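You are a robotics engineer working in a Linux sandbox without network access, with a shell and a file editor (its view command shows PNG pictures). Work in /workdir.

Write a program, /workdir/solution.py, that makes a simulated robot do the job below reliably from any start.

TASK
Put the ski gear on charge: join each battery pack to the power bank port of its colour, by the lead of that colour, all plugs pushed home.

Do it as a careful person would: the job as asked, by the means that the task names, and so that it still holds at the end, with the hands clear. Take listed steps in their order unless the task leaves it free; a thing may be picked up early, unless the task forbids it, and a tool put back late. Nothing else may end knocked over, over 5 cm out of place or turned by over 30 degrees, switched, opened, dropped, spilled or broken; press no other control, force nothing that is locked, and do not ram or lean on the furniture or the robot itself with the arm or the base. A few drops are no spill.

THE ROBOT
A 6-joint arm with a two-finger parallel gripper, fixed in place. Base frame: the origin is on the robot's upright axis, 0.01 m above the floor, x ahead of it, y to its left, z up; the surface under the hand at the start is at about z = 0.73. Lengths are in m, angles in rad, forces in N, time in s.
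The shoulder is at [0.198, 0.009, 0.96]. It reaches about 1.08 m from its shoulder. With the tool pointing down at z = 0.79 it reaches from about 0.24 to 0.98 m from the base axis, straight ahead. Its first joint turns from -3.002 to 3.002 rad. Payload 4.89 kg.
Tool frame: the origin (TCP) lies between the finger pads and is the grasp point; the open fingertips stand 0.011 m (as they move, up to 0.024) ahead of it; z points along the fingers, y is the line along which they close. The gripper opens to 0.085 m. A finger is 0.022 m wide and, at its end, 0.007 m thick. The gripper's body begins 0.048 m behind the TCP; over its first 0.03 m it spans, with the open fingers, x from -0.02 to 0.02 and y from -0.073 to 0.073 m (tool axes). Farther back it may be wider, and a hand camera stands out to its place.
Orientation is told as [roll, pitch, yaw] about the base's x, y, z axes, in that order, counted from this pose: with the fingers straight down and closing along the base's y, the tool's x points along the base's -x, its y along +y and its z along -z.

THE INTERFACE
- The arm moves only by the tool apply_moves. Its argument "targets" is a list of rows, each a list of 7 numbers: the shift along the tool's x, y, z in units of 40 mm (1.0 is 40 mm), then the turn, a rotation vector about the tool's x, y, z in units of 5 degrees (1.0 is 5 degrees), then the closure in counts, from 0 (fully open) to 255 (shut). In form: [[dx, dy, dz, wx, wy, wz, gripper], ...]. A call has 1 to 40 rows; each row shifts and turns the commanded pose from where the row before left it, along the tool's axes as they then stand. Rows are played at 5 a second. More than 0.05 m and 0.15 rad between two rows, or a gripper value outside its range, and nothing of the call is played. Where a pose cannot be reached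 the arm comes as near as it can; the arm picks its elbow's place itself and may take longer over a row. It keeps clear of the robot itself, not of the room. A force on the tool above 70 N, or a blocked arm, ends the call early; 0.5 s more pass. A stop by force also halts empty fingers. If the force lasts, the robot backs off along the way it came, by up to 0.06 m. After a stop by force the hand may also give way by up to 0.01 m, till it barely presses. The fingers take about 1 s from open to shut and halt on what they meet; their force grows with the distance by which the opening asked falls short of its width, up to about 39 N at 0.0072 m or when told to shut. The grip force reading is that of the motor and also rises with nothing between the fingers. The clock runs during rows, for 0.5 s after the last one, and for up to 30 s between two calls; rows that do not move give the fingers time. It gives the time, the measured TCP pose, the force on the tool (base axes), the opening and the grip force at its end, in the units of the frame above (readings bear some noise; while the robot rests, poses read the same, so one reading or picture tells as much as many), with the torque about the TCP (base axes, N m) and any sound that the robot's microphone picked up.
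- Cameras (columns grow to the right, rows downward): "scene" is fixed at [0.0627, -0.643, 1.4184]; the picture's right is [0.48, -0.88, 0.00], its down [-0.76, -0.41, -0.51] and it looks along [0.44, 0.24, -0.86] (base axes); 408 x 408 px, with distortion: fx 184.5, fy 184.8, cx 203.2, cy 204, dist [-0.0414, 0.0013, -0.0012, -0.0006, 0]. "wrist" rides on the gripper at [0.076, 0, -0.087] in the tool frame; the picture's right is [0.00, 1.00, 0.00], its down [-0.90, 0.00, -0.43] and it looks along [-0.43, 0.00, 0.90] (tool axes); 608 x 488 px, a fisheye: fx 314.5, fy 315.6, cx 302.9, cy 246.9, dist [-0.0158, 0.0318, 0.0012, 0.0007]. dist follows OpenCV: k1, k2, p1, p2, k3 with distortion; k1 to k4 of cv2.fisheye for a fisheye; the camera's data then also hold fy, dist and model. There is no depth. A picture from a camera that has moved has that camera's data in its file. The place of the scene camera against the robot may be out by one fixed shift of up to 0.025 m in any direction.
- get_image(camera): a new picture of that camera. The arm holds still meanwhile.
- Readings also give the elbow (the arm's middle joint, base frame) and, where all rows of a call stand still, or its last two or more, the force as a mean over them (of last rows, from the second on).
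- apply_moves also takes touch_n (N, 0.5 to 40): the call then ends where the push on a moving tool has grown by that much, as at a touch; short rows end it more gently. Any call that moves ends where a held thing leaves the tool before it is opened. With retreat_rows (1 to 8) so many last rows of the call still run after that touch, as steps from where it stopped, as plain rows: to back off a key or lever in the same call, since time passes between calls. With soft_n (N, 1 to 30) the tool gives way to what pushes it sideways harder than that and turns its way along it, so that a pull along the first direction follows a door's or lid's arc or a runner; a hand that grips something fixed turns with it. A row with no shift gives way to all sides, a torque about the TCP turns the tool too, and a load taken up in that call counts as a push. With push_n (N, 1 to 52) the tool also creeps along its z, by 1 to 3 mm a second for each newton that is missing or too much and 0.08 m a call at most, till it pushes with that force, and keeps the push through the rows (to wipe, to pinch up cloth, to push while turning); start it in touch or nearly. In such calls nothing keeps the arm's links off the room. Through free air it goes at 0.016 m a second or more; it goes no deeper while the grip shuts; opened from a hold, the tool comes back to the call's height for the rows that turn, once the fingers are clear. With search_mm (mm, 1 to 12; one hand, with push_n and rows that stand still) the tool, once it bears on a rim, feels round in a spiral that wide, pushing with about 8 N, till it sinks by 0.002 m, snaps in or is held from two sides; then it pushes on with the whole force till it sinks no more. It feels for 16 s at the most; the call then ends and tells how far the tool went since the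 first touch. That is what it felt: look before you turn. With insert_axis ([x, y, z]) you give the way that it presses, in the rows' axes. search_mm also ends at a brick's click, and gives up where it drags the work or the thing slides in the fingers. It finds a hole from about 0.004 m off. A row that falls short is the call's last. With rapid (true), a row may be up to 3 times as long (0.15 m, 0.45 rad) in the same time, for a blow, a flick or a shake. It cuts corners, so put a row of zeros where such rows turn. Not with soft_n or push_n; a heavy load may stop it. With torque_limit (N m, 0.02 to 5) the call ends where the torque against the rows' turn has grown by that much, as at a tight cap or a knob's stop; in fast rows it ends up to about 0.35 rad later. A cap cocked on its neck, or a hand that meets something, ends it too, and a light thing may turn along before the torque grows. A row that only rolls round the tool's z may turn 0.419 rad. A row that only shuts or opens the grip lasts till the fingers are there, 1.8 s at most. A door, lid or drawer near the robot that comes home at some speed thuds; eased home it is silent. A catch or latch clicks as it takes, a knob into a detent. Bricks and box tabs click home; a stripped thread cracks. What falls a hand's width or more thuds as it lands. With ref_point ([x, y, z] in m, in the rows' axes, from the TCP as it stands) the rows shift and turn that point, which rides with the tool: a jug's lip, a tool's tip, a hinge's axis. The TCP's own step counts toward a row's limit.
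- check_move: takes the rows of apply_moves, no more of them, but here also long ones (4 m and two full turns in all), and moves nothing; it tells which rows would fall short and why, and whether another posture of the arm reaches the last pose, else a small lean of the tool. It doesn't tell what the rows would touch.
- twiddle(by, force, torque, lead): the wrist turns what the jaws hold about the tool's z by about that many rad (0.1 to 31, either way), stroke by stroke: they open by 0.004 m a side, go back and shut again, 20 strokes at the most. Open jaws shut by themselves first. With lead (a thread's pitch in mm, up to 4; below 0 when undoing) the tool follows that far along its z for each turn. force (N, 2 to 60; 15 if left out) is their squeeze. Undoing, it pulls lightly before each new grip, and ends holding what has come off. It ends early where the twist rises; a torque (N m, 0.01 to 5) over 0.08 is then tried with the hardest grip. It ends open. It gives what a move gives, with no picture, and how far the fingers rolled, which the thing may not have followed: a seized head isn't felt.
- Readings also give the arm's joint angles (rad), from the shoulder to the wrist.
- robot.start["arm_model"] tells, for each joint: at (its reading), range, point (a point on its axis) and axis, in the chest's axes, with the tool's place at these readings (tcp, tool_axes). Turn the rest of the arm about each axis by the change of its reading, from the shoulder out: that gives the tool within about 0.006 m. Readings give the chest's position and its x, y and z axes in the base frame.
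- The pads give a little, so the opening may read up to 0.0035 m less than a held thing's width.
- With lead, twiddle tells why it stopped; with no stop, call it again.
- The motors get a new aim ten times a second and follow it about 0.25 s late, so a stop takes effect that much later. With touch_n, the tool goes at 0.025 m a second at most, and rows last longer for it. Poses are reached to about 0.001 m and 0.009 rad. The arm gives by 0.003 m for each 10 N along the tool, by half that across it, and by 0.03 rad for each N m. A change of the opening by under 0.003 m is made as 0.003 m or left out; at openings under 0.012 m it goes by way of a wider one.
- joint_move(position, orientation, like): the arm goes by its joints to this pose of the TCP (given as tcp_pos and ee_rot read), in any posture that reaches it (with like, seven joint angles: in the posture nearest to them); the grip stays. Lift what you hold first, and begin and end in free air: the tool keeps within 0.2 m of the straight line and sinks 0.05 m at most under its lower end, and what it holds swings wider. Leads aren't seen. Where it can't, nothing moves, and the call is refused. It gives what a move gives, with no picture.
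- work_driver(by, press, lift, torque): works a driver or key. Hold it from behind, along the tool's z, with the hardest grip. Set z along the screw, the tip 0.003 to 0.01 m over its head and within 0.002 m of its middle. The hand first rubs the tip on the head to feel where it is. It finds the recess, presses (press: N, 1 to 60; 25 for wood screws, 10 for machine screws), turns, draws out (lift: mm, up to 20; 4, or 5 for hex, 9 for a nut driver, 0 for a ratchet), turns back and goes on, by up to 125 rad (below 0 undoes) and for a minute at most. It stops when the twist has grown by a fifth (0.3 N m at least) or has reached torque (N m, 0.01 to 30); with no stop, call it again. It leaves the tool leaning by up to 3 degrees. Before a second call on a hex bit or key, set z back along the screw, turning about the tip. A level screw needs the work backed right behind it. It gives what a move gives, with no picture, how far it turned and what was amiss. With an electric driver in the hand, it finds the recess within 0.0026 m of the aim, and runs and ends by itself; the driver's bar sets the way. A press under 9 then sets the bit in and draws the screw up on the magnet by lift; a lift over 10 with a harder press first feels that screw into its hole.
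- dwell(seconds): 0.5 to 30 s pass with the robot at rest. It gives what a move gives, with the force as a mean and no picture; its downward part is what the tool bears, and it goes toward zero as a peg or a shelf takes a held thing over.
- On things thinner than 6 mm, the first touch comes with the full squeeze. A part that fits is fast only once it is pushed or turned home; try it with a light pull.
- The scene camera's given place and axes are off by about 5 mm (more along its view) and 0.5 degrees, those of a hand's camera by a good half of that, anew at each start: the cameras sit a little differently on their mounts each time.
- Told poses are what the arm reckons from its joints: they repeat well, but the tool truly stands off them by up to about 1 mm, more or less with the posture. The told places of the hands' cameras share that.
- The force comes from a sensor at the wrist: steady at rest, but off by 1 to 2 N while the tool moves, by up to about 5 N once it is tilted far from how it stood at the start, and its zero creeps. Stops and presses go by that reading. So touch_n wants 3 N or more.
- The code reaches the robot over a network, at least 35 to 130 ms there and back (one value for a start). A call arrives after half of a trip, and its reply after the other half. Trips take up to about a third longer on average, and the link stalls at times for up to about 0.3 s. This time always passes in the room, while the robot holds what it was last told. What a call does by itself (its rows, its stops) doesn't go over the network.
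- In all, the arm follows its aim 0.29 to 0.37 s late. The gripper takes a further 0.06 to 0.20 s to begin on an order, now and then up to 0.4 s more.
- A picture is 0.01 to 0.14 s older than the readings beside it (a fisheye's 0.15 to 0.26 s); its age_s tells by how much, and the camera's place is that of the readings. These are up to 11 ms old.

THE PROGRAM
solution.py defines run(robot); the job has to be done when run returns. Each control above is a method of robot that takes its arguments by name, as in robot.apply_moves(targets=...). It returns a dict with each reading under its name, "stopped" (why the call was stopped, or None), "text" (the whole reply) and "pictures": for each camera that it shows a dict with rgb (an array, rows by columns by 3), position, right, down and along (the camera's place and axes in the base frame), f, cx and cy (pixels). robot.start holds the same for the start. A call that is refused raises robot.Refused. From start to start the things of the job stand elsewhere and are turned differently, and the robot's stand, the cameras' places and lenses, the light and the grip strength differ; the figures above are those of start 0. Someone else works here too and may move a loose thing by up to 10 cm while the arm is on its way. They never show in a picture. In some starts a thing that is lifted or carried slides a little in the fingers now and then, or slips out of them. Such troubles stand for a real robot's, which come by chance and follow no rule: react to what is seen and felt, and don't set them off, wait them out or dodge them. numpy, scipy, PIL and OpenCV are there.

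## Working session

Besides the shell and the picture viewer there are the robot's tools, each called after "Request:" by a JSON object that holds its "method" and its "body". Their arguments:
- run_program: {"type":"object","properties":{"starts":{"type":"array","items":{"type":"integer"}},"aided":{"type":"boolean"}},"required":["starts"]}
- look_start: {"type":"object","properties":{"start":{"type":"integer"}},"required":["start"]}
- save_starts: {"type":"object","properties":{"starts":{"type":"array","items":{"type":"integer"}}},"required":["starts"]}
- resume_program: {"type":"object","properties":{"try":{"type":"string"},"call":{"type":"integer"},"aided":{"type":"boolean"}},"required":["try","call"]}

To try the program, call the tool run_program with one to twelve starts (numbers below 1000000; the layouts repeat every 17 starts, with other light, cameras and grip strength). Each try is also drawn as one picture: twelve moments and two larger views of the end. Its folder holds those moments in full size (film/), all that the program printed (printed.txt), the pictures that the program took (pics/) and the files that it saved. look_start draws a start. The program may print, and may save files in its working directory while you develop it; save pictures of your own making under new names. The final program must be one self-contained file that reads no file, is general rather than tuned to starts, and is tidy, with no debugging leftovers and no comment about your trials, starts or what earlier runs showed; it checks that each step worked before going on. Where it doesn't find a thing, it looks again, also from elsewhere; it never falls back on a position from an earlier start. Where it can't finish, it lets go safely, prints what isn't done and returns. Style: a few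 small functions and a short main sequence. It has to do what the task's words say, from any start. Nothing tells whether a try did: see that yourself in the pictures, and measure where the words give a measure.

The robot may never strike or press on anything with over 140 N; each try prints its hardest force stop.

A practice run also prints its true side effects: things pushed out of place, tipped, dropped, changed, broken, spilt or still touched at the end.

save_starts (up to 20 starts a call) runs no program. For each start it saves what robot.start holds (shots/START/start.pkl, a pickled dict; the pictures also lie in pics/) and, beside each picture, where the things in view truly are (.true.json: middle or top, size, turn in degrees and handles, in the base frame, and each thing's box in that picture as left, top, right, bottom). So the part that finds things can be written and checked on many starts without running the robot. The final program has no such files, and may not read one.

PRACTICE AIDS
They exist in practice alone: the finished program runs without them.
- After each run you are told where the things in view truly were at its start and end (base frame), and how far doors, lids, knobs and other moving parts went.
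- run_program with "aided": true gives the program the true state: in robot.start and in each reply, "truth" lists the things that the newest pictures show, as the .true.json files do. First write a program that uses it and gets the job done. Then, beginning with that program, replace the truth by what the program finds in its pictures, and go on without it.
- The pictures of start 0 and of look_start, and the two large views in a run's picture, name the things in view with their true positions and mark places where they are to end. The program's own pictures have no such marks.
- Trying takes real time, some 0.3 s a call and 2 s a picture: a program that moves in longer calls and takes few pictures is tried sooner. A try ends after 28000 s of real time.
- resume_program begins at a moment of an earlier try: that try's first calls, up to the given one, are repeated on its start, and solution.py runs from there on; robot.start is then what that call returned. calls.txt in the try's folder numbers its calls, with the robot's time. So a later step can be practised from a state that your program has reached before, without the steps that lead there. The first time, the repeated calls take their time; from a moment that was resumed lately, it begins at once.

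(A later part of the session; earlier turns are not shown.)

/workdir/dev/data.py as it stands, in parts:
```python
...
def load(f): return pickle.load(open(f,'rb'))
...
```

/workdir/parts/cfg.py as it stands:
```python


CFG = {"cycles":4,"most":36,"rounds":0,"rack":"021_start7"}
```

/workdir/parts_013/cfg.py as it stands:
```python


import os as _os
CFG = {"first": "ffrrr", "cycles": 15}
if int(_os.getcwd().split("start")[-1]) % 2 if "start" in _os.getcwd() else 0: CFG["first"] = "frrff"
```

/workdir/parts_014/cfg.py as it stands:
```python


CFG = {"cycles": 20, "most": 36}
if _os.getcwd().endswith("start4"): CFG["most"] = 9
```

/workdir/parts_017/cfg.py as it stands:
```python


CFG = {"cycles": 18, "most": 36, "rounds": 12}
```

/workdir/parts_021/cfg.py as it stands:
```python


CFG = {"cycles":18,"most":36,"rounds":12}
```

```bash
cd /workdir && sed -n '421,$p' parts/c_act.py; cat parts/z_debug.py
```

```text
import pickle as _pickle, time as _time
np.set_printoptions(precision=2, suppress=True, linewidth=200)
_LOG = []
_STATE = {"n": 0, "truth": {}, "live": False}


def debug(*a):
    line = f"[{_STATE['n']}] " + " ".join(f"{x:.4g}" if isinstance(x, float) else str(x) for x in a)
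    if _STATE["live"]:
        open("log.txt", "a").write(line + "\n")
    elif not _STATE.get("quiet"):
        print(line)


class _Spy:
    def __init__(self, robot):
        self._r = robot; self.start = robot.start; self.Refused = robot.Refused
        for t in robot.start.get("truth", []) or []: _STATE["truth"][t["name"]] = t

    def __getattr__(self, name):
        def call(**kw):
            r = getattr(self._r, name)(**kw)
            _STATE["n"] += 1
            for t in r.get("truth", []) or []: _STATE["truth"][t["name"]] = t
            if name == "get_image":
                _pickle.dump({"pic": r["pictures"][kw["camera"]], "truth": r.get("truth"), "reading": _STATE.get("last"), "note": _STATE.get("note")}, open(f"v{_STATE['n']:04d}.pkl", "wb"))
                debug("|picture", kw["camera"])
            elif name == "check_move":
                if "short" in r["text"]: debug("|check", r["text"][:140])
            else:
                _STATE["last"] = {k: v for k, v in r.items() if k not in ("pictures", "truth")}
                usual = ("time", "tcp_pos", "ee_rot", "contact_force", "torque", "gripper_width", "grasp_force", "joint", "elbow", "chest", "truth", "mean force")
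                extra = [l for l in r["text"].split("\n") if not l.startswith(usual)]
                debug("|" + name, len(kw.get("targets", [])), {k: v for k, v in kw.items() if k not in ("targets", "insert_axis")} or "", "t", r["time"], r["tcp_pos"], "F", r["contact_force"], "w", r["gripper_width"], r["grasp_force"], *[e[:90] for e in extra])
            if r.get("heard") and r["heard"] != "snap": debug("HEARD", r["heard"])
            return r
        return call


_run = run


def run(robot):
    _STATE["live"] = True; debug(_os.getcwd(), CFG)
    t, c = _time.time(), _time.process_time()
    try:
        _run(_Spy(robot))
    finally:
        debug("real", _time.time() - t, "cpu", _time.process_time() - c)


def debug_pose(pose):
    return f"{(pose[:3, 3] * 1000).round(1)}{Rotation.from_matrix(pose[:3, :3]).as_euler('yxz', degrees=True)[[1, 0, 2]].round()}".replace("  ", " ").replace("  ", " ")


def debug_true(arm, plug, look=False):
    if look: arm.look()
    t = _STATE["truth"].get(f"{plug.colour} {plug.kind} plug")
    if not t: return ""
    true = inv(arm.origin) @ frame(t["centre"], x=np.radians(t.get("tilt", 90) - 90), z=np.radians(t.get("yaw", 0))) @ frame((0, -0.001, 0))
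    return debug_pose(inv(plug.pose) @ true)


def debug_rack(arm, sockets):
    _pickle.dump((arm.origin, sockets, arm.mount), open("rack.pkl", "wb"))


def debug_scene(scene):
    _pickle.dump(scene.seated, open(f"s{_STATE['n']:04d}.pkl", "wb"))
    open(f"n{_STATE['n']:04d}_{len(scene.views)}", "w")
    debug("scene", len(scene.seated))


import os as _os


def debug_hang(arm, route):
    arm.move(*route[:5], step=0.005, touch_n=6)
    cv2.imwrite(f"h{_STATE['n']:04d}.png", arm.robot._r.get_image(camera="scene")["pictures"]["scene"]["rgb"][..., ::-1])
    _STATE["n"] += 1


_survey_rack = survey_rack


def survey_rack(arm):
    if not CFG.get("rack"):
        return _survey_rack(arm)
    arm.origin, sockets, arm.mount = _pickle.load(open(f"/workdir/runs/{CFG['rack']}/rack.pkl", "rb"))
    return sockets
```

```bash
cd /workdir && printf '\n\nCFG = {"cycles":25,"most":36,"rounds":12}\n' > parts/cfg.py && sh build.sh && cp -r parts parts_025 && tail -3 solution.py && df -h /workdir | tail -1 && cat dev/sm.py
```

```text
CFG = {"cycles":25,"most":36,"rounds":12}
/dev/vda        252G   18G   64G  22% /
import sys,re,glob
num=lambda s:[float(x) for x in re.findall(r'-?\d+\.?\d*(?:e-?\d+)?',s)]
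for d in sorted(glob.glob('/workdir/runs/'+sys.argv[1]),key=lambda d:int(d.split('start')[-1])):
    out=[]
    for l in open(d+'/log.txt'):
        m=re.match(r'\[(\d+)\] +(\S+) (.*)',l)
        if not m: continue
        w=m[3].split()
        if m[2]=='scene': out.append(f'|{m[1]}')
        elif m[2]=='astray' and w[0]!='10': out.append(f'only{w[0]}')
        elif m[2]=='shift': out.append(f'>{w[0][0]}{w[1][0]}'+(f'({w[-1]})' if float(w[-1])>50 else ''))
        elif m[2]=='==': c=int(w[w.index('crowd')+1]); out.append(f'{w[0][0]}{w[1][0]}'+(f'({c})' if c>30 else ''))
        elif m[2]=='before': out.append('.')
        elif m[2]=='after': out.append('IN')
        elif m[2] in('FAILED','HEARD'): out.append('<'+m[3].replace('the plug ','')[:26]+'>')
        elif m[2]=='real': out.append('cpu'+w[-1])
        elif 'out of reach' in l and float(re.search(r', (\S+)\] F',l)[1])<0.9: out.append('R!')
    print(d.split('start')[-1]+':',' '.join(out).replace(' . IN','+').replace(' |','|'))
```

Request:
{"method": "run_program", "body": {"starts": [0,3,4,5,6,10,11,13,15,12], "aided": true}}

```text
start 0: the program ran to its end; ended at 2244 s after 1167 calls; force stops 0; side effects: none; picture: runs/025_start0/film.png
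truly, at the start (base frame, m): red charging lead middle [0.652, -0.309, 0.734]; red flat plug middle [0.736, -0.363, 0.736], turned -141.0 degrees; red round plug middle [0.706, -0.399, 0.736], turned -137.0 degrees; orange charging lead middle [0.819, -0.198, 0.733]; orange flat plug middle [0.831, -0.299, 0.736], turned 174.0 degrees; orange round plug middle [0.786, -0.294, 0.736], turned 174.0 degrees; yellow charging lead middle [0.616, -0.268, 0.733]; yellow flat plug middle [0.646, -0.364, 0.736], turned -171.0 degrees; yellow round plug middle [0.601, -0.369, 0.736], turned -175.0 degrees; blue charging lead middle [0.515, -0.276, 0.733]; blue flat plug middle [0.562, -0.366, 0.736], turned -166.0 degrees; blue round plug middle [0.517, -0.378, 0.736], turned -166.0 degrees; green charging lead middle [0.47, -0.341, 0.733]; green flat plug middle [0.478, -0.445, 0.736], turned 158.0 degrees; green round plug middle [0.435, -0.428, 0.736], turned 158.0 degrees; carousel post middle [0.218, -0.6, 0.81], turned -167.0 degrees
truly, at the end (base frame, m): red charging lead middle [0.773, -0.289, 0.746]; red flat plug middle [0.645, -0.331, 0.737], turned -54.0 degrees; red round plug middle [0.879, -0.39, 0.775], turned 17.0 degrees; orange charging lead middle [0.726, -0.331, 0.768]; orange flat plug middle [0.675, -0.439, 0.775], turned 13.0 degrees; orange round plug middle [0.817, -0.405, 0.775], turned 14.0 degrees; yellow charging lead middle [0.666, -0.355, 0.76]; yellow flat plug middle [0.609, -0.453, 0.775], turned -171.0 degrees; yellow round plug middle [0.753, -0.419, 0.775], turned -165.0 degrees; blue charging lead middle [0.479, -0.387, 0.754]; blue flat plug middle [0.542, -0.47, 0.775], turned -167.0 degrees; blue round plug middle [0.462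, -0.489, 0.775], turned -167.0 degrees; green charging lead middle [0.462, -0.402, 0.754]; green flat plug middle [0.575, -0.462, 0.775], turned -167.0 degrees; green round plug middle [0.399, -0.504, 0.775], turned -167.0 degrees; carousel post middle [0.218, -0.6, 0.81], turned -167.0 degrees
Not done: these plugs are not home: red flat

start 3: the program ran to its end; ended at 1279 s after 690 calls; force stops 0; side effects: none; picture: runs/025_start3/film.png
truly, at the start (base frame, m): red charging lead middle [0.569, -0.524, 0.733]; red flat plug middle [0.625, -0.609, 0.736], turned -160.0 degrees; red round plug middle [0.581, -0.625, 0.736], turned -160.0 degrees; orange charging lead middle [0.665, -0.451, 0.733]; orange flat plug middle [0.7, -0.547, 0.736], turned -173.0 degrees; orange round plug middle [0.654, -0.553, 0.736], turned -173.0 degrees; yellow charging lead middle [0.438, -0.511, 0.735]; yellow flat plug middle [0.509, -0.571, 0.736], turned -149.0 degrees; yellow round plug middle [0.479, -0.612, 0.736], turned -153.0 degrees; blue charging lead middle [0.409, -0.524, 0.733]; blue flat plug middle [0.425, -0.624, 0.736], turned 180.0 degrees; blue round plug middle [0.379, -0.621, 0.736], turned 176.0 degrees; green charging lead middle [0.303, -0.508, 0.733]; green flat plug middle [0.3, -0.61, 0.736], turned 165.0 degrees; green round plug middle [0.255, -0.598, 0.736], turned 165.0 degrees
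truly, at the end (base frame, m): red charging lead middle [0.599, -0.581, 0.768]; red flat plug middle [0.49, -0.671, 0.775], turned 9.0 degrees; red round plug middle [0.732, -0.631, 0.775], turned 10.0 degrees; orange charging lead middle [0.581, -0.562, 0.763]; orange flat plug middle [0.523, -0.665, 0.775], turned 8.0 degrees; orange round plug middle [0.668, -0.641, 0.775], turned 10.0 degrees; yellow charging lead middle [0.514, -0.576, 0.757]; yellow flat plug middle [0.456, -0.676, 0.775], turned 9.0 degrees; yellow round plug middle [0.604, -0.652, 0.775], turned 10.0 degrees; blue charging lead middle [0.326, -0.602, 0.752]; blue flat plug middle [0.389, -0.687, 0.774], turned -170.0 degrees; blue round plug middle [0.308, -0.701, 0.775], turned -171.0 degrees; green charging lead middle [0.318, -0.613, 0.754]; green flat plug middle [0.422, -0.682, 0.775], turned -170.0 degrees; green round plug middle [0.244, -0.712, 0.775], turned -171.0 degrees; carousel post middle [0.057, -0.796, 0.81], turned -171.0 degrees
All ten plugs are home.

start 4: the program ran to its end; ended at 2266 s after 1108 calls; force stops 0; side effects: none; picture: runs/025_start4/film.png
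truly, at the start (base frame, m): red charging lead middle [0.433, -0.541, 0.744]; red flat plug middle [0.415, -0.641, 0.747], turned 157.0 degrees; red round plug middle [0.373, -0.623, 0.747], turned 157.0 degrees; orange charging lead middle [0.565, -0.609, 0.744]; orange flat plug middle [0.536, -0.707, 0.747], turned 151.0 degrees; orange round plug middle [0.496, -0.684, 0.747], turned 151.0 degrees; yellow charging lead middle [0.287, -0.527, 0.744]; yellow flat plug middle [0.322, -0.622, 0.747], turned -173.0 degrees; yellow round plug middle [0.277, -0.628, 0.747], turned -173.0 degrees; blue charging lead middle [0.173, -0.525, 0.744]; blue flat plug middle [0.199, -0.623, 0.747], turned -178.0 degrees; blue round plug middle [0.153, -0.625, 0.747], turned -178.0 degrees; green charging lead middle [0.1, -0.47, 0.744]; green flat plug middle [0.095, -0.571, 0.747], turned 164.0 degrees; green round plug middle [0.051, -0.558, 0.747], turned 164.0 degrees; forest scene leaflet middle [0.107, -0.849, 0.874], turned -14.0 degrees
truly, at the end (base frame, m): red charging lead middle [0.402, -0.644, 0.777]; red flat plug middle [0.265, -0.682, 0.786], turned -15.0 degrees; red round plug middle [0.504, -0.742, 0.786], turned -14.0 degrees; orange charging lead middle [0.39, -0.62, 0.77]; orange flat plug middle [0.299, -0.691, 0.787], turned -15.0 degrees; orange round plug middle [0.441, -0.726, 0.786], turned -14.0 degrees; yellow charging lead middle [0.326, -0.606, 0.767]; yellow flat plug middle [0.232, -0.674, 0.786], turned -14.0 degrees; yellow round plug middle [0.378, -0.71, 0.787], turned -13.0 degrees; blue charging lead middle [0.154, -0.556, 0.765]; blue flat plug middle [0.166, -0.658, 0.786], turned 166.0 degrees; blue round plug middle [0.087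, -0.638, 0.786], turned 166.0 degrees; green charging lead middle [0.167, -0.514, 0.756]; green flat plug middle [0.199, -0.666, 0.786], turned 167.0 degrees; green round plug middle [0.069, -0.485, 0.75], turned 167.0 degrees; shortbread middle [0.659, -0.711, 0.751], turned -107.0 degrees
Not done: these plugs are not home: green round

start 5: the program ran to its end; ended at 1896 s after 986 calls; force stops 0; side effects: none; picture: runs/025_start5/film.png
truly, at the start (base frame, m): red charging lead middle [0.422, -0.474, 0.738]; red flat plug middle [0.42, -0.575, 0.741], turned 166.0 degrees; red round plug middle [0.375, -0.564, 0.742], turned 166.0 degrees; orange charging lead middle [0.586, -0.544, 0.738]; orange flat plug middle [0.54, -0.635, 0.741], turned 140.0 degrees; orange round plug middle [0.505, -0.605, 0.742], turned 140.0 degrees; yellow charging lead middle [0.283, -0.511, 0.738]; yellow flat plug middle [0.295, -0.609, 0.741], turned -180.0 degrees; yellow round plug middle [0.249, -0.61, 0.742], turned -180.0 degrees; blue charging lead middle [0.219, -0.422, 0.739]; blue flat plug middle [0.247, -0.525, 0.741], turned -175.0 degrees; blue round plug middle [0.202, -0.516, 0.742], turned -175.0 degrees; green charging lead middle [0.162, -0.423, 0.739]; green flat plug middle [0.156, -0.522, 0.741], turned 163.0 degrees; green round plug middle [0.111, -0.514, 0.742], turned 162.0 degrees; forest scene leaflet middle [0.123, -0.813, 0.869], turned -13.0 degrees
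truly, at the end (base frame, m): red charging lead middle [0.413, -0.601, 0.772]; red flat plug middle [0.278, -0.644, 0.781], turned -12.0 degrees; red round plug middle [0.518, -0.697, 0.781], turned -12.0 degrees; orange charging lead middle [0.402, -0.578, 0.767]; orange flat plug middle [0.311, -0.651, 0.781], turned -13.0 degrees; orange round plug middle [0.454, -0.683, 0.781], turned -12.0 degrees; yellow charging lead middle [0.332, -0.566, 0.763]; yellow flat plug middle [0.244, -0.636, 0.781], turned -13.0 degrees; yellow round plug middle [0.391, -0.669, 0.781], turned -12.0 degrees; blue charging lead middle [0.155, -0.52, 0.757]; blue flat plug middle [0.178, -0.621, 0.781], turned 167.0 degrees; blue round plug middle [0.098, -0.604, 0.781], turned 167.0 degrees; green charging lead middle [0.146, -0.527, 0.763]; green flat plug middle [0.211, -0.629, 0.781], turned 168.0 degrees; green round plug middle [0.034, -0.59, 0.781], turned 168.0 degrees; shortbread middle [0.672, -0.663, 0.746], turned -106.0 degrees
All ten plugs are home.

start 6: the program ran to its end; ended at 1724 s after 894 calls; force stops 0; side effects: none; picture: runs/025_start6/film.png
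truly, at the start (base frame, m): red charging lead middle [0.43, -0.494, 0.733]; red flat plug middle [0.456, -0.592, 0.737], turned -179.0 degrees; red round plug middle [0.41, -0.594, 0.737], turned -179.0 degrees; orange charging lead middle [0.509, -0.563, 0.734]; orange flat plug middle [0.534, -0.662, 0.737], turned -179.0 degrees; orange round plug middle [0.488, -0.663, 0.737], turned -179.0 degrees; yellow charging lead middle [0.352, -0.51, 0.734]; yellow flat plug middle [0.356, -0.611, 0.737], turned 169.0 degrees; yellow round plug middle [0.311, -0.603, 0.737], turned 169.0 degrees; blue charging lead middle [0.177, -0.531, 0.734]; blue flat plug middle [0.237, -0.605, 0.737], turned -162.0 degrees; blue round plug middle [0.197, -0.637, 0.737], turned -155.0 degrees; green charging lead middle [0.146, -0.511, 0.734]; green flat plug middle [0.146, -0.613, 0.737], turned 170.0 degrees; green round plug middle [0.102, -0.602, 0.737], turned 168.0 degrees; carousel post middle [-0.127, -0.689, 0.811], turned 173.0 degrees
truly, at the end (base frame, m): red charging lead middle [0.457, -0.642, 0.769]; red flat plug middle [0.323, -0.694, 0.776], turned -8.0 degrees; red round plug middle [0.567, -0.725, 0.776], turned -7.0 degrees; orange charging lead middle [0.441, -0.617, 0.761]; orange flat plug middle [0.357, -0.698, 0.776], turned -7.0 degrees; orange round plug middle [0.502, -0.717, 0.776], turned -7.0 degrees; yellow charging lead middle [0.374, -0.612, 0.757]; yellow flat plug middle [0.289, -0.689, 0.776], turned -7.0 degrees; yellow round plug middle [0.438, -0.709, 0.776], turned -7.0 degrees; blue charging lead middle [0.192, -0.581, 0.755]; blue flat plug middle [0.222, -0.681, 0.776], turned 173.0 degrees; blue round plug middle [0.14,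 -0.67, 0.776], turned 173.0 degrees; green charging lead middle [0.179, -0.589, 0.758]; green flat plug middle [0.255, -0.685, 0.776], turned 173.0 degrees; green round plug middle [0.076, -0.662, 0.776], turned 173.0 degrees; shortbread middle [0.717, -0.677, 0.741], turned -100.0 degrees
All ten plugs are home.

start 10: the program ran to its end; ended at 2541 s after 1279 calls; force stops 0; side effects: none; picture: runs/025_start10/film.png
truly, at the start (base frame, m): red charging lead middle [0.674, -0.37, 0.738]; red flat plug middle [0.674, -0.473, 0.739], turned 165.0 degrees; red round plug middle [0.63, -0.46, 0.74], turned 171.0 degrees; orange charging lead middle [0.696, -0.364, 0.738]; orange round plug middle [0.753, -0.453, 0.74], turned -135.0 degrees; yellow charging lead middle [0.545, -0.395, 0.736]; yellow flat plug middle [0.576, -0.492, 0.739], turned -175.0 degrees; yellow round plug middle [0.53, -0.496, 0.74], turned -175.0 degrees; blue charging lead middle [0.436, -0.393, 0.736]; blue flat plug middle [0.472, -0.489, 0.739], turned -172.0 degrees; blue round plug middle [0.426, -0.495, 0.74], turned -172.0 degrees; green charging lead middle [0.321, -0.46, 0.736]; green flat plug middle [0.345, -0.559, 0.739], turned -179.0 degrees; green round plug middle [0.299, -0.56, 0.74], turned -179.0 degrees
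truly, at the end (base frame, m): red charging lead middle [0.673, -0.451, 0.766]; red flat plug middle [0.566, -0.541, 0.779], turned -170.0 degrees; red round plug middle [0.805, -0.492, 0.779], turned -140.0 degrees; orange charging lead middle [0.625, -0.436, 0.756]; orange flat plug middle [0.493, -0.473, 0.743], turned -21.0 degrees; orange round plug middle [0.743, -0.505, 0.779], turned 12.0 degrees; yellow charging lead middle [0.611, -0.448, 0.757]; yellow flat plug middle [0.532, -0.548, 0.778], turned 11.0 degrees; yellow round plug middle [0.679, -0.518, 0.778], turned 12.0 degrees; blue charging lead middle [0.404, -0.477, 0.771]; blue flat plug middle [0.466, -0.562, 0.779], turned -168.0 degrees; blue round plug middle [0.385, -0.579, 0.779], turned -168.0 degrees; green charging lead middle [0.392, -0.492, 0.755]; green flat plug middle [0.499, -0.555, 0.778], turned -168.0 degrees; green round plug middle [0.322, -0.592, 0.779], turned -169.0 degrees; shortbread middle [0.933, -0.397, 0.744], turned -81.0 degrees
Not done: these plugs are not home: orange flat

start 11: the program ran to its end; ended at 1808 s after 897 calls; force stops 0; side effects: none; picture: runs/025_start11/film.png
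truly, at the start (base frame, m): red charging lead middle [0.364, -0.634, 0.746]; red flat plug middle [0.373, -0.735, 0.749], turned 172.0 degrees; red round plug middle [0.327, -0.729, 0.75], turned 172.0 degrees; orange charging lead middle [0.498, -0.725, 0.746]; orange flat plug middle [0.514, -0.825, 0.749], turned 176.0 degrees; orange round plug middle [0.468, -0.823, 0.75], turned 176.0 degrees; yellow charging lead middle [0.282, -0.659, 0.746]; yellow flat plug middle [0.282, -0.76, 0.749], turned 167.0 degrees; yellow round plug middle [0.237, -0.75, 0.75], turned 167.0 degrees; blue charging lead middle [0.176, -0.657, 0.746]; blue flat plug middle [0.171, -0.749, 0.749], turned 175.0 degrees; blue round plug middle [0.126, -0.746, 0.75], turned 175.0 degrees; green charging lead middle [0.253, -0.568, 0.744]; green flat plug middle [0.23, -0.667, 0.749], turned 154.0 degrees; green round plug middle [0.189, -0.647, 0.75], turned 154.0 degrees; carousel post middle [-0.199, -0.782, 0.823], turned 168.0 degrees
truly, at the end (base frame, m): red charging lead middle [0.385, -0.776, 0.78]; red flat plug middle [0.25, -0.821, 0.789], turned -12.0 degrees; red round plug middle [0.49, -0.871, 0.789], turned -11.0 degrees; orange charging lead middle [0.373, -0.754, 0.774]; orange flat plug middle [0.283, -0.828, 0.789], turned -12.0 degrees; orange round plug middle [0.427, -0.858, 0.789], turned -12.0 degrees; yellow charging lead middle [0.307, -0.742, 0.77]; yellow flat plug middle [0.217, -0.814, 0.789], turned -12.0 degrees; yellow round plug middle [0.363, -0.844, 0.789], turned -11.0 degrees; blue charging lead middle [0.143, -0.707, 0.767]; blue flat plug middle [0.15, -0.8, 0.788], turned 169.0 degrees; blue round plug middle [0.069, -0.784, 0.789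], turned 168.0 degrees; green charging lead middle [0.114, -0.705, 0.769]; green flat plug middle [0.183, -0.807, 0.788], turned 168.0 degrees; green round plug middle [0.006, -0.77, 0.789], turned 169.0 degrees; shortbread middle [0.644, -0.834, 0.754], turned -105.0 degrees
All ten plugs are home.

start 13: the program ran to its end; ended at 1394 s after 721 calls; force stops 0; side effects: none; picture: runs/025_start13/film.png
truly, at the start (base frame, m): red charging lead middle [0.503, -0.468, 0.736]; red flat plug middle [0.522, -0.568, 0.739], turned 178.0 degrees; red round plug middle [0.476, -0.567, 0.74], turned 178.0 degrees; orange charging lead middle [0.682, -0.544, 0.736]; yellow charging lead middle [0.482, -0.544, 0.737]; yellow flat plug middle [0.522, -0.64, 0.739], turned -178.0 degrees; yellow round plug middle [0.476, -0.642, 0.74], turned -178.0 degrees; blue charging lead middle [0.414, -0.503, 0.736]; blue flat plug middle [0.391, -0.602, 0.739], turned 154.0 degrees; blue round plug middle [0.349, -0.582, 0.74], turned 154.0 degrees; green charging lead middle [0.239, -0.5, 0.736]; green flat plug middle [0.267, -0.598, 0.739], turned -177.0 degrees; green round plug middle [0.221, -0.6, 0.74], turned -177.0 degrees
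truly, at the end (base frame, m): red charging lead middle [0.601, -0.616, 0.771]; red flat plug middle [0.474, -0.679, 0.779], turned -3.0 degrees; red round plug middle [0.719, -0.69, 0.779], turned -2.0 degrees; orange charging lead middle [0.585, -0.593, 0.763]; orange flat plug middle [0.507, -0.68, 0.779], turned -3.0 degrees; orange round plug middle [0.654, -0.687, 0.779], turned -2.0 degrees; yellow charging lead middle [0.525, -0.592, 0.76]; yellow flat plug middle [0.439, -0.677, 0.779], turned -3.0 degrees; yellow round plug middle [0.589, -0.684, 0.778], turned -2.0 degrees; blue charging lead middle [0.334, -0.577, 0.758]; blue flat plug middle [0.371, -0.674, 0.779], turned 177.0 degrees; blue round plug middle [0.289, -0.671, 0.779], turned 178.0 degrees; green charging lead middle [0.318, -0.586, 0.759]; green flat plug middle [0.405, -0.676, 0.779], turned 178.0 degrees; carousel post middle [0.024, -0.712, 0.813], turned 177.0 degrees; turntable spindle middle [-0.058, -0.708, 0.828], turned 177.0 degrees
All ten plugs are home.

start 15: the program ran to its end; ended at 1509 s after 774 calls; force stops 0; side effects: none; picture: runs/025_start15/film.png
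truly, at the start (base frame, m): red charging lead middle [0.576, -0.367, 0.744]; red flat plug middle [0.623, -0.458, 0.747], turned -166.0 degrees; red round plug middle [0.578, -0.469, 0.748], turned -166.0 degrees; orange charging lead middle [0.682, -0.388, 0.744]; orange flat plug middle [0.73, -0.478, 0.747], turned -165.0 degrees; orange round plug middle [0.686, -0.49, 0.748], turned -165.0 degrees; yellow charging lead middle [0.491, -0.382, 0.744]; yellow flat plug middle [0.501, -0.483, 0.747], turned 173.0 degrees; yellow round plug middle [0.455, -0.478, 0.748], turned 173.0 degrees; blue charging lead middle [0.364, -0.386, 0.744]; blue flat plug middle [0.414, -0.475, 0.747], turned -164.0 degrees; blue round plug middle [0.37, -0.488, 0.748], turned -164.0 degrees; green charging lead middle [0.283, -0.382, 0.744]; green flat plug middle [0.327, -0.473, 0.747], turned -167.0 degrees; green round plug middle [0.283, -0.483, 0.748], turned -167.0 degrees
truly, at the end (base frame, m): red charging lead middle [0.614, -0.466, 0.778]; red flat plug middle [0.496, -0.543, 0.787], turned 2.0 degrees; red round plug middle [0.741, -0.529, 0.787], turned 4.0 degrees; orange charging lead middle [0.598, -0.447, 0.771]; orange flat plug middle [0.53, -0.541, 0.786], turned 3.0 degrees; orange round plug middle [0.677, -0.533, 0.788], turned 4.0 degrees; yellow charging lead middle [0.532, -0.451, 0.767]; yellow flat plug middle [0.462, -0.545, 0.786], turned 2.0 degrees; yellow round plug middle [0.612, -0.537, 0.786], turned 4.0 degrees; blue charging lead middle [0.348, -0.457, 0.763]; blue flat plug middle [0.394, -0.549, 0.787], turned -177.0 degrees; blue round plug middle [0.312, -0.554, 0.786], turned -177.0 degrees; green charging lead middle [0.333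, -0.468, 0.764]; green flat plug middle [0.428, -0.547, 0.786], turned -177.0 degrees; green round plug middle [0.248, -0.558, 0.787], turned -177.0 degrees; carousel post middle [0.053, -0.623, 0.821], turned -177.0 degrees
All ten plugs are home.

start 12: the program ran to its end; ended at 1405 s after 741 calls; force stops 0; side effects: none; picture: runs/025_start12/film.png
truly, at the start (base frame, m): red charging lead middle [0.512, -0.571, 0.748]; red flat plug middle [0.552, -0.664, 0.751], turned -170.0 degrees; red round plug middle [0.507, -0.673, 0.751], turned -170.0 degrees; orange charging lead middle [0.607, -0.542, 0.747]; orange flat plug middle [0.669, -0.623, 0.751], turned -155.0 degrees; orange round plug middle [0.627, -0.642, 0.751], turned -155.0 degrees; yellow charging lead middle [0.438, -0.643, 0.748]; yellow flat plug middle [0.466, -0.741, 0.751], turned -177.0 degrees; yellow round plug middle [0.42, -0.744, 0.751], turned -177.0 degrees; blue charging lead middle [0.344, -0.64, 0.748]; blue flat plug middle [0.377, -0.737, 0.751], turned -174.0 degrees; blue round plug middle [0.331, -0.742, 0.751], turned -174.0 degrees; green charging lead middle [0.276, -0.628, 0.748]; green flat plug middle [0.282, -0.729, 0.751], turned 170.0 degrees; green round plug middle [0.237, -0.722, 0.751], turned 170.0 degrees; finial nut middle [-0.09, -0.661, 0.757], turned -2.0 degrees
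truly, at the end (base frame, m): red charging lead middle [0.584, -0.709, 0.782]; red flat plug middle [0.455, -0.772, 0.79], turned -2.0 degrees; red round plug middle [0.701, -0.781, 0.79], turned -2.0 degrees; orange charging lead middle [0.568, -0.686, 0.772]; orange flat plug middle [0.49, -0.773, 0.789], turned -3.0 degrees; orange round plug middle [0.636, -0.779, 0.79], turned -2.0 degrees; yellow charging lead middle [0.499, -0.686, 0.771]; yellow flat plug middle [0.421, -0.771, 0.79], turned -2.0 degrees; yellow round plug middle [0.571, -0.777, 0.79], turned -2.0 degrees; blue charging lead middle [0.315, -0.672, 0.769]; blue flat plug middle [0.354, -0.769, 0.79], turned 178.0 degrees; blue round plug middle [0.271, -0.766, 0.79], turned 178.0 degrees; green charging lead middle [0.3, -0.681, 0.77]; green flat plug middle [0.387, -0.77, 0.79], turned 178.0 degrees; green round plug middle [0.207, -0.764, 0.79], turned 177.0 degrees; carousel post middle [0.007, -0.809, 0.825], turned 178.0 degrees
All ten plugs are home.
```

```bash
cd /workdir/dev && python sm.py '025*'
```

```text
0: |44 >ol|85 >gl|126 >bl|166 >rl(135)|205 >yl <the fingers shut on nothin>|242 >yl(430) <the fingers shut on nothin>|279 >yl(460) <the fingers shut on nothin>|316 >yl(490) <something is under the fin>|348|362 gr+|406 gf+|450 br+|494 bf+|537 yf+|579 yr(787) >yr(787)|605 yr(31)+|649 rf(2023) >rf(2023)|676 rf(2186) >rf(2186)|701 rf(1547) >rf(1547)|725 rf(1992) >rf(1992)|751 rf(1587) >rf(1587)|777 rf(1812) >rf(1812)|804 rr+|849 of+|895 or+|940 rf(1540) >rf(1540)|964 rf(1412) >rf(1412)|990 rf(1466) >rf(1466) <thud>|1016 rf(218) >rf(218)|1040 rf(260) >rf(260)|1066 rf(631) >rf(631)|1090 rf(413) >rf(413)|1116 rf(669) >rf(669)|1143 rf(478) >rf(478)|1167 cpu188.3
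3: |44 >ol|85 >rl|126 >yl|164 >bl|202 >gl(107)|243|257 gr+|300 gf+|345 br+|389 bf+|433 yf+|476 yr+|517 rf(42)+|561 rr+|604 of+|647 or+|690 cpu89.9
4: |44 >ol|82 >yl|122 >bl|163 >rl|203 >gl(143)|243 >gl(132)|281|295 gr R! <did not get to its socket>|321 gr R! <did not get to its socket>|347 gr R! <did not get to its socket>|373 gr R! <did not get to its socket>|399 gr R! <did not get to its socket>|425 gr R! <did not get to its socket>|451 gf+|495 br+|539 bf+|583 yf+|626 yr+|671 rf+|717 rr+|761 of(78) >of(78)|784 of+|828 or+|874 gr R! <did not get to its socket>|900 gr R! <did not get to its socket>|926 gr R! <did not get to its socket>|952 gr R! <did not get to its socket>|978 gr R! <did not get to its socket>|1004 gr R! <did not get to its socket>|1030 gr R! <did not get to its socket>|1056 gr R! <did not get to its socket>|1082 gr R! <did not get to its socket>|1108 cpu175.8
5: |44 >ol|82 >yl|120 >rl|160 >bl(170)|198 >gl(400)|236 >gl|274|288 gr R! <did not get to its socket> R! R!|314 gr R! <did not get to its socket>|340 gr R! <did not get to its socket> R! R!|366 gr R! <did not get to its socket>|392 gr R! <did not get to its socket> R! R!|418 gr R! <did not get to its socket>|444 gf <sits askew>|476 gf+|521 br(69) >br(69)|544 br+|588 bf(347) >bf(347) <the fingers shut on nothin>|613 bf(55)+|658 yf+|701 yr(92) >yr(92)|724 yr+|767 rf+|811 rr+|855 of+|899 or+|942 gr+|986 cpu154.5
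6: |44 >ol|84 >rl|122 >yl|163 >bl(134)|203 >gl|243|257 gr R! <did not get to its socket>|283 gr R! <did not get to its socket>|309 gr R! <did not get to its socket>|335 gr R! <did not get to its socket>|361 gr R! <did not get to its socket>|387 gr R! <did not get to its socket>|413 gf+|457 br+|501 bf+|544 yf+|586 yr(101) >yr(101)|609 yr+|652 rf+|698 rr(88) >rr(88)|721 rr+|764 of+|808 or+|851 gr+|894 cpu131.1
10: |46 >yl|86 >bl|127 >gl|167 >ol(463)|205 >bl|243 >bl(64)|281 >bl(94)|319 >rl(405) <the fingers shut on nothin>|356 >rl(435) <the fingers shut on nothin>|393 >rl(74) <something is under the fin>|425 >rl(108) <something is under the fin>|457|471 gr+|515 gf+|560 br+|603 bf+|646 yf+|690 yr+|732 rf(656) >rf(656)|759 rf(46) <is not in the fingers>|787 rf+|830 rr <did not get to its socket>|859 rr(105) <did not get to its socket>|886 rr+|932 of(200) >of(200)|956 of(119) <sits askew>|984 of <is not in the fingers>|1012 of <is not in the fingers>|1039 of <is not in the fingers>|1066 <was not found>|1081 or(173) >or(173)|1105 or+|1148 of <on side>|1175 of <on side>|1201 of <on side>|1227 of <on side>|1253 of <on side>|1279 cpu220.5
11: |44 >ol|86 >rl|124 >yl|165 >gl|203 >bl|244|258 gr R! <did not get to its socket>|284 gr R! <did not get to its socket>|310 gr R! <did not get to its socket>|336 gr R! <did not get to its socket>|362 gr R! <did not get to its socket>|388 gr R! <did not get to its socket>|414 gf+|457 br+|500 bf+|543 yf+|586 yr(130) >yr(130)|609 yr+|654 rf+|699 rr+|743 of(162) >of(162)|766 of+|810 or+|853 gr+|897 cpu137.1
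12: |44 >ol|84 >rl|122 >yl|160 >bl|198 >gl|239|253 gr+|297 gf+|341 br+|385 bf+|428 yf+|471 yr(103) >yr(103)|494 yr+|539 rf+|583 rr(100) >rr(100)|606 rr+|653 of+|697 or+|741 cpu105.8
13: |44 >ol|86 >bl|126 only9 >gl|164 >rl(134)|202 >yl|241|255 gr+|300 gf+|344 br+|387 bf+|432 yf+|477 yr(59)+|520 rf+|565 rr(94) >rr(94)|588 rr+|634 of+|679 or+|721 cpu106.6
15: |44 >ol|84 >rl|125 >yl|165|191 >bl|232 >gl(329)|272|286 gr+|328 gf(53)+|372 br+|417 bf+|461 yf+|505 yr+|549 rf+|592 rr+|636 of+|680 or .+|739 <repress or>|774 cpu116.1
```

```bash
cd /workdir/dev && cat lg.py | head -20; python lg.py 025_start4 295 322 . | cut -c1-330
```

```text
import sys,re,glob
# compact log: lg.py run [from] [to] [regex]
d=glob.glob('/workdir/runs/'+sys.argv[1])[0]; a=int(sys.argv[2]) if len(sys.argv)>2 else 0; b=int(sys.argv[3]) if len(sys.argv)>3 else 1e9
pat=sys.argv[4] if len(sys.argv)>4 else '.'
acc=''
for l in open(d+'/log.txt'):
    m=re.match(r'\[(\d+)\] (.*)',l)
    if not m or '|' in l or not a<=int(m[1])<=b: continue
    p=re.match(r'\s+push (\S+) \[\s*(\S+)\s+(\S+)\s+(\S+)\s*\] ?(.*)',m[2])
    if p: acc+=f' {float(p[1]):.1f}/{-float(p[3]):.0f}'+('*' if 'snap' in p[5] else ''); last=p; continue
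    if acc:
        if re.search(pat,'push'): print('   push',acc,'Fxz',last[2],last[4])
        acc=''
    if m[2].startswith(('cord','scene')) or not re.search(pat,m[2]): continue
    print(re.sub(r'(\d)\.([ \]])',r'\1\2',re.sub(r' +',' ',l.rstrip())).replace('[ ','[')[:170])
[295] bend red -2.261 68.02
[295] bend yellow -4.376 63.7
[295] bend green -0.06155 67.17
[295] bend blue 2.215 49.72
[295] == green round 0.08105 [198.4 -172.4 6.6][-0 -1 -0] crowd 0 true [1.8 -0.6 -0.1][0 1 0]
[300] hover 0.05799 [0.12 0.62 -0.31]
[301] down [0.47 0.51 -3.64] False [1.32 1.76 0.5 ]
[302] bottom [-0.17 -0.34 -0.44] [0.78 0.19 0.5 ]
[303] grip 0.0128 round
[305] FAILED the plug did not get to its socket
[321] bend green 1.451 73.97
[321] bend blue 2.252 50.48
[321] == green round 0.07789 [219 -166 6.6][1 5 -1] crowd 0 true [2.3 -0.8 0.2][-1 -5 -0]
```

```bash
cd /workdir/runs && grep -E '^\[(29[6-9]|30[0-9])\]' 025_start4/log.txt | cut -c1-400; echo; grep -E '^\[(9[4-6][0-9])\]' 025_start5/log.txt | grep -v push | cut -c1-260 | head -30; python - <<'E'
import pickle,numpy as np
for s in (4,5,6,11,0,3):
    o,so,m=pickle.load(open(f'/workdir/runs/025_start{s}/rack.pkl','rb'))
    p=so['green','round']
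    print(s,(o@np.append(p,1))[:3].round(3),(o@np.array([p[0]+0.05,-0.1,0.06,1]))[:3].round(3))
E
```

```text
[298] |apply_moves 8  t 644.5 [0.1182, -0.434, 0.8783] F [-2.1, -1.1, 0.0] w 0.0228 0
[299] |apply_moves 15 {'touch_n': 8} t 648.3 [0.1148, -0.4466, 0.8217] F [-1.1, -0.5, -0.2] w 0.0228 0
[300] |picture wrist
[300] hover 0.05799 [ 0.12  0.62 -0.31]
[301] |apply_moves 15 {'touch_n': 5} t 652.2 [0.1091, -0.4701, 0.7706] F [-1.7, -1.4, 0.5] w 0.0228 0
[301] down [ 0.47  0.51 -3.64] False [1.32 1.76 0.5 ]
[302] |apply_moves 5  t 654 [0.1078, -0.4718, 0.768] F [-1.9, -0.5, 0.3] w 0.0228 0.1
[302] bottom [-0.17 -0.34 -0.44] [0.78 0.19 0.5 ]
[303] |apply_moves 3  t 655.8 [0.1077, -0.4719, 0.7681] F [-1.6, -0.7, 0.6] w 0.0128 37.8
[303] grip 0.0128 round
[304] |apply_moves 40 {'touch_n': 10} t 658.7 [0.072, -0.449, 0.7953] F [-1.8, -0.8, 0.1] w 0.0128 37.7 out of reach, approached as far as the arm can: row 11 (row 11: the arm would meet the rob
[305] |apply_moves 14 {'touch_n': 5} t 662.3 [0.0851, -0.4728, 0.769] F [-0.7, -0.1, 0.6] w 0.0128 37.3
[305] FAILED the plug did not get to its socket
[306] |apply_moves 3  t 663.9 [0.0851, -0.4728, 0.769] F [-1.1, -0.3, 0.5] w 0.0196 0.1
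[307] |apply_moves 25 {'touch_n': 6} t 669.6 [0.0921, -0.448, 0.8734] F [-1.8, -1.0, -0.6] w 0.0196 0.2
[308] |apply_moves 9  t 671.6 [-0.011, -0.5411, 0.9422] F [1.2, -0.2, -0.3] w 0.0196 0 out of reach, approached as far as the arm can: row 6 (row 6: the arm would meet the robot
[309] |picture wrist

[940] |picture wrist
[941] |apply_moves 8  t 1818 [0.02, -0.5259, 0.9479] F [-0.4, 0.4, -0.6] w 0.02 0.1
[942] |picture wrist
[942] bend green 3.707 10.73
[942] scene 9
[942] == green round 0.06236 [ 231.9 -133.3 5.5][ -1. -0. -89.] crowd 0 true [ 0.2 -1.4 -0.3][ 1. 0. -1.]
[945] |apply_moves 16  t 1827 [0.1178, -0.486, 0.8741] F [-0.5, -0.5, -0.1] w 0.0227 0
[946] |apply_moves 15 {'touch_n': 8} t 1830 [0.1056, -0.4824, 0.8165] F [-0.7, 0.6, 0.2] w 0.0227 0.1
[947] |picture wrist
[947] hover 0.04024 [ 0.74  0.44 -0.03]
[948] |apply_moves 15 {'touch_n': 5} t 1834 [0.0812, -0.4792, 0.7667] F [-0.4, -0.2, 0.1] w 0.0227 0
[948] down [-0.3   0.79 -4.26] False [0.35 0.28 0.1 ]
[949] |apply_moves 6  t 1836 [0.0802, -0.4774, 0.7626] F [-0.8, 0.2, 0.2] w 0.0227 0.1
[949] bottom [ 0.27 -0.77  0.02] [0.01 0.41 0.  ]
[950] |apply_moves 3  t 1838 [0.0802, -0.4775, 0.7627] F [-1.1, -0.3, 0.3] w 0.0127 35.7
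[950] grip 0.0127 round
[951] |apply_moves 37 {'touch_n': 10} t 1846 [0.0052, -0.492, 0.8195] F [-0.1, -0.9, -0.4] w 0.0132 34.9
[952] |picture wrist
[952] held 0.06409 [0.2 0. 0.8][ 0. -0. 0.] true [ 0. -0.9 -1.1][ 0. 0. -0.]
[953] |apply_moves 25 {'touch_n': 10} t 1852 [0.0391, -0.5647, 0.802] F [-0.6, -0.5, 0.7] w 0.0132 35.6
[954] |apply_moves 4  t 1853 [0.0389, -0.568, 0.8018] F [-0.4, -1.2, 0.6] w 0.0127 36.1
[955] |picture wrist
[955] before [-0.1 -3.5 -0.7][ 0. 0. -0.] [0.13 1.26 0.6 ]
[956] |apply_moves 2  t 1854 [0.0394, -0.57, 0.8019] F [-0.5, -0.3, -0.2] w 0.0127 36
[957] |apply_moves 2  t 1856 [0.0386, -0.5717, 0.8008] F [0.1, 0.7, 0.2] w 0.0127 35.4
[958] |apply_moves 2  t 1857 [0.0381, -0.5728, 0.8005] F [0.9, 2.6, 0.4] w 0.0127 36.5
[959] |apply_moves 2  t 1858 [0.038, -0.573, 0.8006] F [2.3, 7.5, 1.7] w 0.0127 36.1
[960] |apply_moves 2  t 1859 [0.0381, -0.5732, 0.8008] F [1.7, 14.3, 2.9] w 0.0127 35.6
[961] |apply_moves 2  t 1860 [0.0376, -0.5764, 0.8016] F [2.0, 11.3, 3.2] w 0.0127 35.6
[962] |apply_moves 2  t 1861 [0.0376, -0.5769, 0.8018] F [2.5, 16.5, 3.1] w 0.0127 35.9
4 [ 0.021 -0.638  0.785] [-0.003 -0.529  0.8  ]
5 [ 0.031 -0.604  0.782] [ 0.004 -0.495  0.797]
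6 [ 0.074 -0.676  0.776] [ 0.037 -0.57   0.791]
11 [ 0.003 -0.784  0.788] [-0.026 -0.676  0.803]
0 [ 0.402 -0.518  0.775] [ 0.331 -0.432  0.79 ]
3 [ 0.246 -0.726  0.775] [ 0.18  -0.636  0.79 ]
```

```bash
cd /workdir/runs && grep -h "|check" */log.txt | cut -d' ' -f3- | sed 's/[0-9.]\+/N/g' | sort | uniq -c | sort -rn | head; grep -c "out of reach" 025*/log.txt; python - <<'E'
import pickle,numpy as np,glob
np.set_printoptions(precision=3,suppress=True)
for n in (300,309):
    v=pickle.load(open(f'/workdir/runs/025_start4/v{n:04d}.pkl','rb'))
    print(v['reading']['text'][:900])
E
ls 025_start4/film | head -20
```

```text
     42 would fall short: row N, N, N, N, N, N, N, N, N, N, N, N, N, N, N, N, N, N, N, N, N, N, N, N, N, N, N, N, N, N, N, N,
     14 would fall short: row N, N, N, N, N, N, N, N, N, N, N, N, N (row N: joint N at its end (N is at the shoulder); short by N m and N
     10 would fall short: row N, N (row N: joint N at its end (N is at the shoulder); short by N m and N rad; another posture of the arm 
      8 would fall short: row N, N, N, N, N, N, N, N, N, N, N, N, N, N, N, N, N, N, N, N, N (row N: joint N at its end (N is at the shou
      8 would fall short: row N, N, N, N, N, N, N, N, N, N, N, N, N, N, N, N (row N: joint N at its end (N is at the shoulder); short by N
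      7 would fall short: row N, N, N, N, N, N, N, N, N, N, N, N, N, N, N, N, N, N, N, N, N, N (row N: joint N at its end (N is at the 
      6 would fall short: row N, N, N, N, N, N, N, N, N, N, N, N, N, N (row N: joint N at its end (N is at the shoulder); short by N m and 
      6 would fall short: row N (row N: joint N at its end (N is at the shoulder); short by N m and N rad; another posture of the arm reac
      5 would fall short: row N, N, N, N, N, N, N, N, N, N, N, N, N, N, N, N, N, N, N, N, N, N, N, N (row N: joint N at its end (N is
      5 would fall short: row N, N, N, N, N, N, N, N, N, N, N, N, N, N, N, N, N, N, N, N (row N: joint N at its end (N is at the shoulder
025_start0/log.txt:7
025_start10/log.txt:0
025_start11/log.txt:40
025_start12/log.txt:50
025_start13/log.txt:23
025_start15/log.txt:0
025_start3/log.txt:0
025_start4/log.txt:24
025_start5/log.txt:16
025_start6/log.txt:6
time: 648.3
tcp_pos: [0.1148, -0.4466, 0.8217]
ee_rot: [-0.003, -0.444, -1.815]
contact_force: [-1.1, -0.5, -0.2]
mean force: [-1.18, -0.61, -0.1]
torque: [0.05, -0.14, 0.07]
gripper_width: 0.0228
grasp_force: 0.0
joint angles: [-1.728, 0.272, 0.0, 2.546, 3.262, 1.613, 0.08]
elbow: [0.0491, -0.114, 1.3689]
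joints allow a turn about the tool's z of: [2.967, -3.142]
chest position: [-0.0001, 0.0, 0.9599]
chest axes: [[1.0, 0.0, 0.0], [0.0, 1.0, 0.0], [0.0, 0.0, 1.0]]
time: 671.6
tcp_pos: [-0.011, -0.5411, 0.9422]
ee_rot: [-0.004, 0.132, -1.683]
contact_force: [1.2, -0.2, -0.3]
torque: [0.03, 0.18, 0.03]
gripper_width: 0.0196
grasp_force: 0.0
joint angles: [-1.932, 0.267, 0.0, 1.768, 1.906, 1.607, -0.25]
elbow: [0.0269, -0.1072, 1.3699]
out of reach, approached as far as the arm can: row 6 (row 6: the arm would meet the robot's body; short by 0.019 m and 0.07 rad)
joints allow a turn about the tool's z of: [3.316, -2.793]
chest position: [-0.0001, 0.0, 0.9599]
chest axes: [[1.0, -0.0001, 0.0], [0.0001, 1.0, 0.0], [0.0, 0.0, 1.0]]
00_0s.png
01_44s.png
02_110s.png
03_210s.png
04_326s.png
05_514s.png
06_753s.png
07_932s.png
08_1152s.png
09_1503s.png
10_1860s.png
11_2266s.png
```

View /workdir/runs/025_start4/film.png

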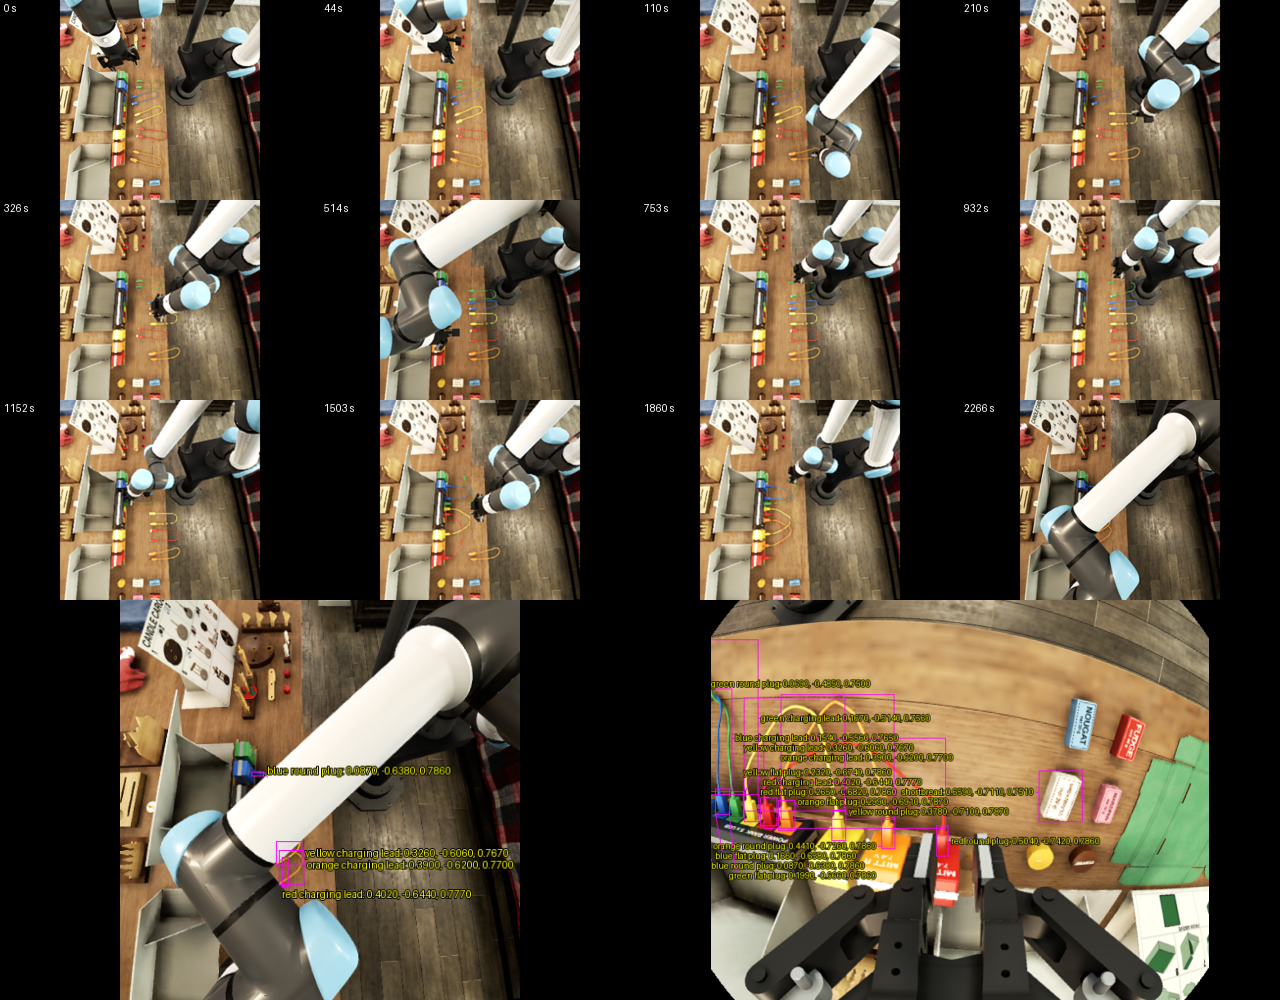

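```bash
cd /workdir/runs && grep -E '^ *304' 025_start4/calls.txt | cut -c1-400; for s in 4 5 6 11; do echo start $s; grep "out of reach" 025_start$s/log.txt | awk '{print}' | cut -c1-230 | sed 's/out of reach, approached as far as the arm can//; s/ F \[[^]]*\]//' | awk 'NR<=5'; done
```

```text
304 658.7 s apply_moves
start 4
[304] |apply_moves 40 {'touch_n': 10} t 658.7 [0.072, -0.449, 0.7953] w 0.0128 37.7 : row 11 (row 11: the arm would meet the rob
[308] |apply_moves 9  t 671.6 [-0.011, -0.5411, 0.9422] w 0.0196 0 : row 6 (row 6: the arm would meet the robot
[330] |apply_moves 40 {'touch_n': 10} t 710.1 [0.064, -0.4598, 0.7853] w 0.0132 37.7 : row 7 (row 7: the arm would meet the robot
[356] |apply_moves 40 {'touch_n': 10} t 762.8 [0.0645, -0.459, 0.7857] w 0.0128 37.8 : row 8 (row 8: the arm would meet the robot
[360] |apply_moves 9  t 775.4 [-0.0115, -0.5422, 0.9426] w 0.02 0 : row 6 (row 6: the arm would meet the robot
start 5
[297] |apply_moves 40 {'touch_n': 10} t 633.4 [0.0807, -0.4095, 0.7765] w 0.0127 36.5 : row 6 (row 6: the arm would meet the robot
[301] |apply_moves 9  t 644.8 [0.0809, -0.4271, 0.8811] w 0.0197 0 : row 1 (row 1: the arm would meet the robot
[303] |apply_moves 4  t 645.8 [0.0811, -0.4279, 0.8819] w 0.0197 0 : row 1 (row 1: the arm would meet the robot
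[323] |apply_moves 40 {'touch_n': 10} t 680.8 [0.0822, -0.4317, 0.7713] w 0.0127 36.1 : row 4 (row 4: the arm would meet the robot
[349] |apply_moves 40 {'touch_n': 10} t 731.4 [0.0796, -0.43, 0.7718] w 0.0127 35.9 : row 4 (row 4: the arm would meet the robot
start 6
[266] |apply_moves 40 {'touch_n': 10} t 551.9 [0.0781, -0.4667, 0.8023] w 0.0128 31.6 : row 18 (row 18: the arm would meet the rob
[292] |apply_moves 40 {'touch_n': 10} t 606.3 [0.0656, -0.4782, 0.7966] w 0.0128 32.1 : row 16 (row 16: the arm would meet the rob
[318] |apply_moves 40 {'touch_n': 10} t 661.2 [0.0647, -0.4775, 0.7969] w 0.0128 31.8 : row 16 (row 16: the arm would meet the rob
[344] |apply_moves 40 {'touch_n': 10} t 716.3 [0.0657, -0.4785, 0.7953] w 0.0128 32.2 : row 15 (row 15: the arm would meet the rob
[370] |apply_moves 40 {'touch_n': 10} t 771.8 [0.0664, -0.4782, 0.7952] w 0.0128 32.2 : row 16 (row 16: the arm would meet the rob
start 11
[19] |apply_moves 9  t 31.4 [0.5384, -0.7887, 0.9334] w 0.018 0 : row 6 (row 6: joint 3 at its end (1 is at 
[43] |apply_moves 5  t 60.6 [0.55, -0.6783, 0.9541] w 0.018 0.1 : row 2 (row 2: joint 3 at its end (1 is at 
[61] |apply_moves 16  t 125.7 [0.5538, -0.7543, 0.9373] w 0.0183 0.1 : row 12 (row 12: joint 3 at its end (1 is a
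[85] |apply_moves 6  t 155.5 [0.5513, -0.6775, 0.9537] w 0.0183 0.1 : row 3 (row 3: joint 3 at its end (1 is at 
[99] |apply_moves 16  t 217.3 [0.543, -0.7589, 0.9398] w 0.0183 0 : row 12 (row 12: joint 3 at its end (1 is a
```

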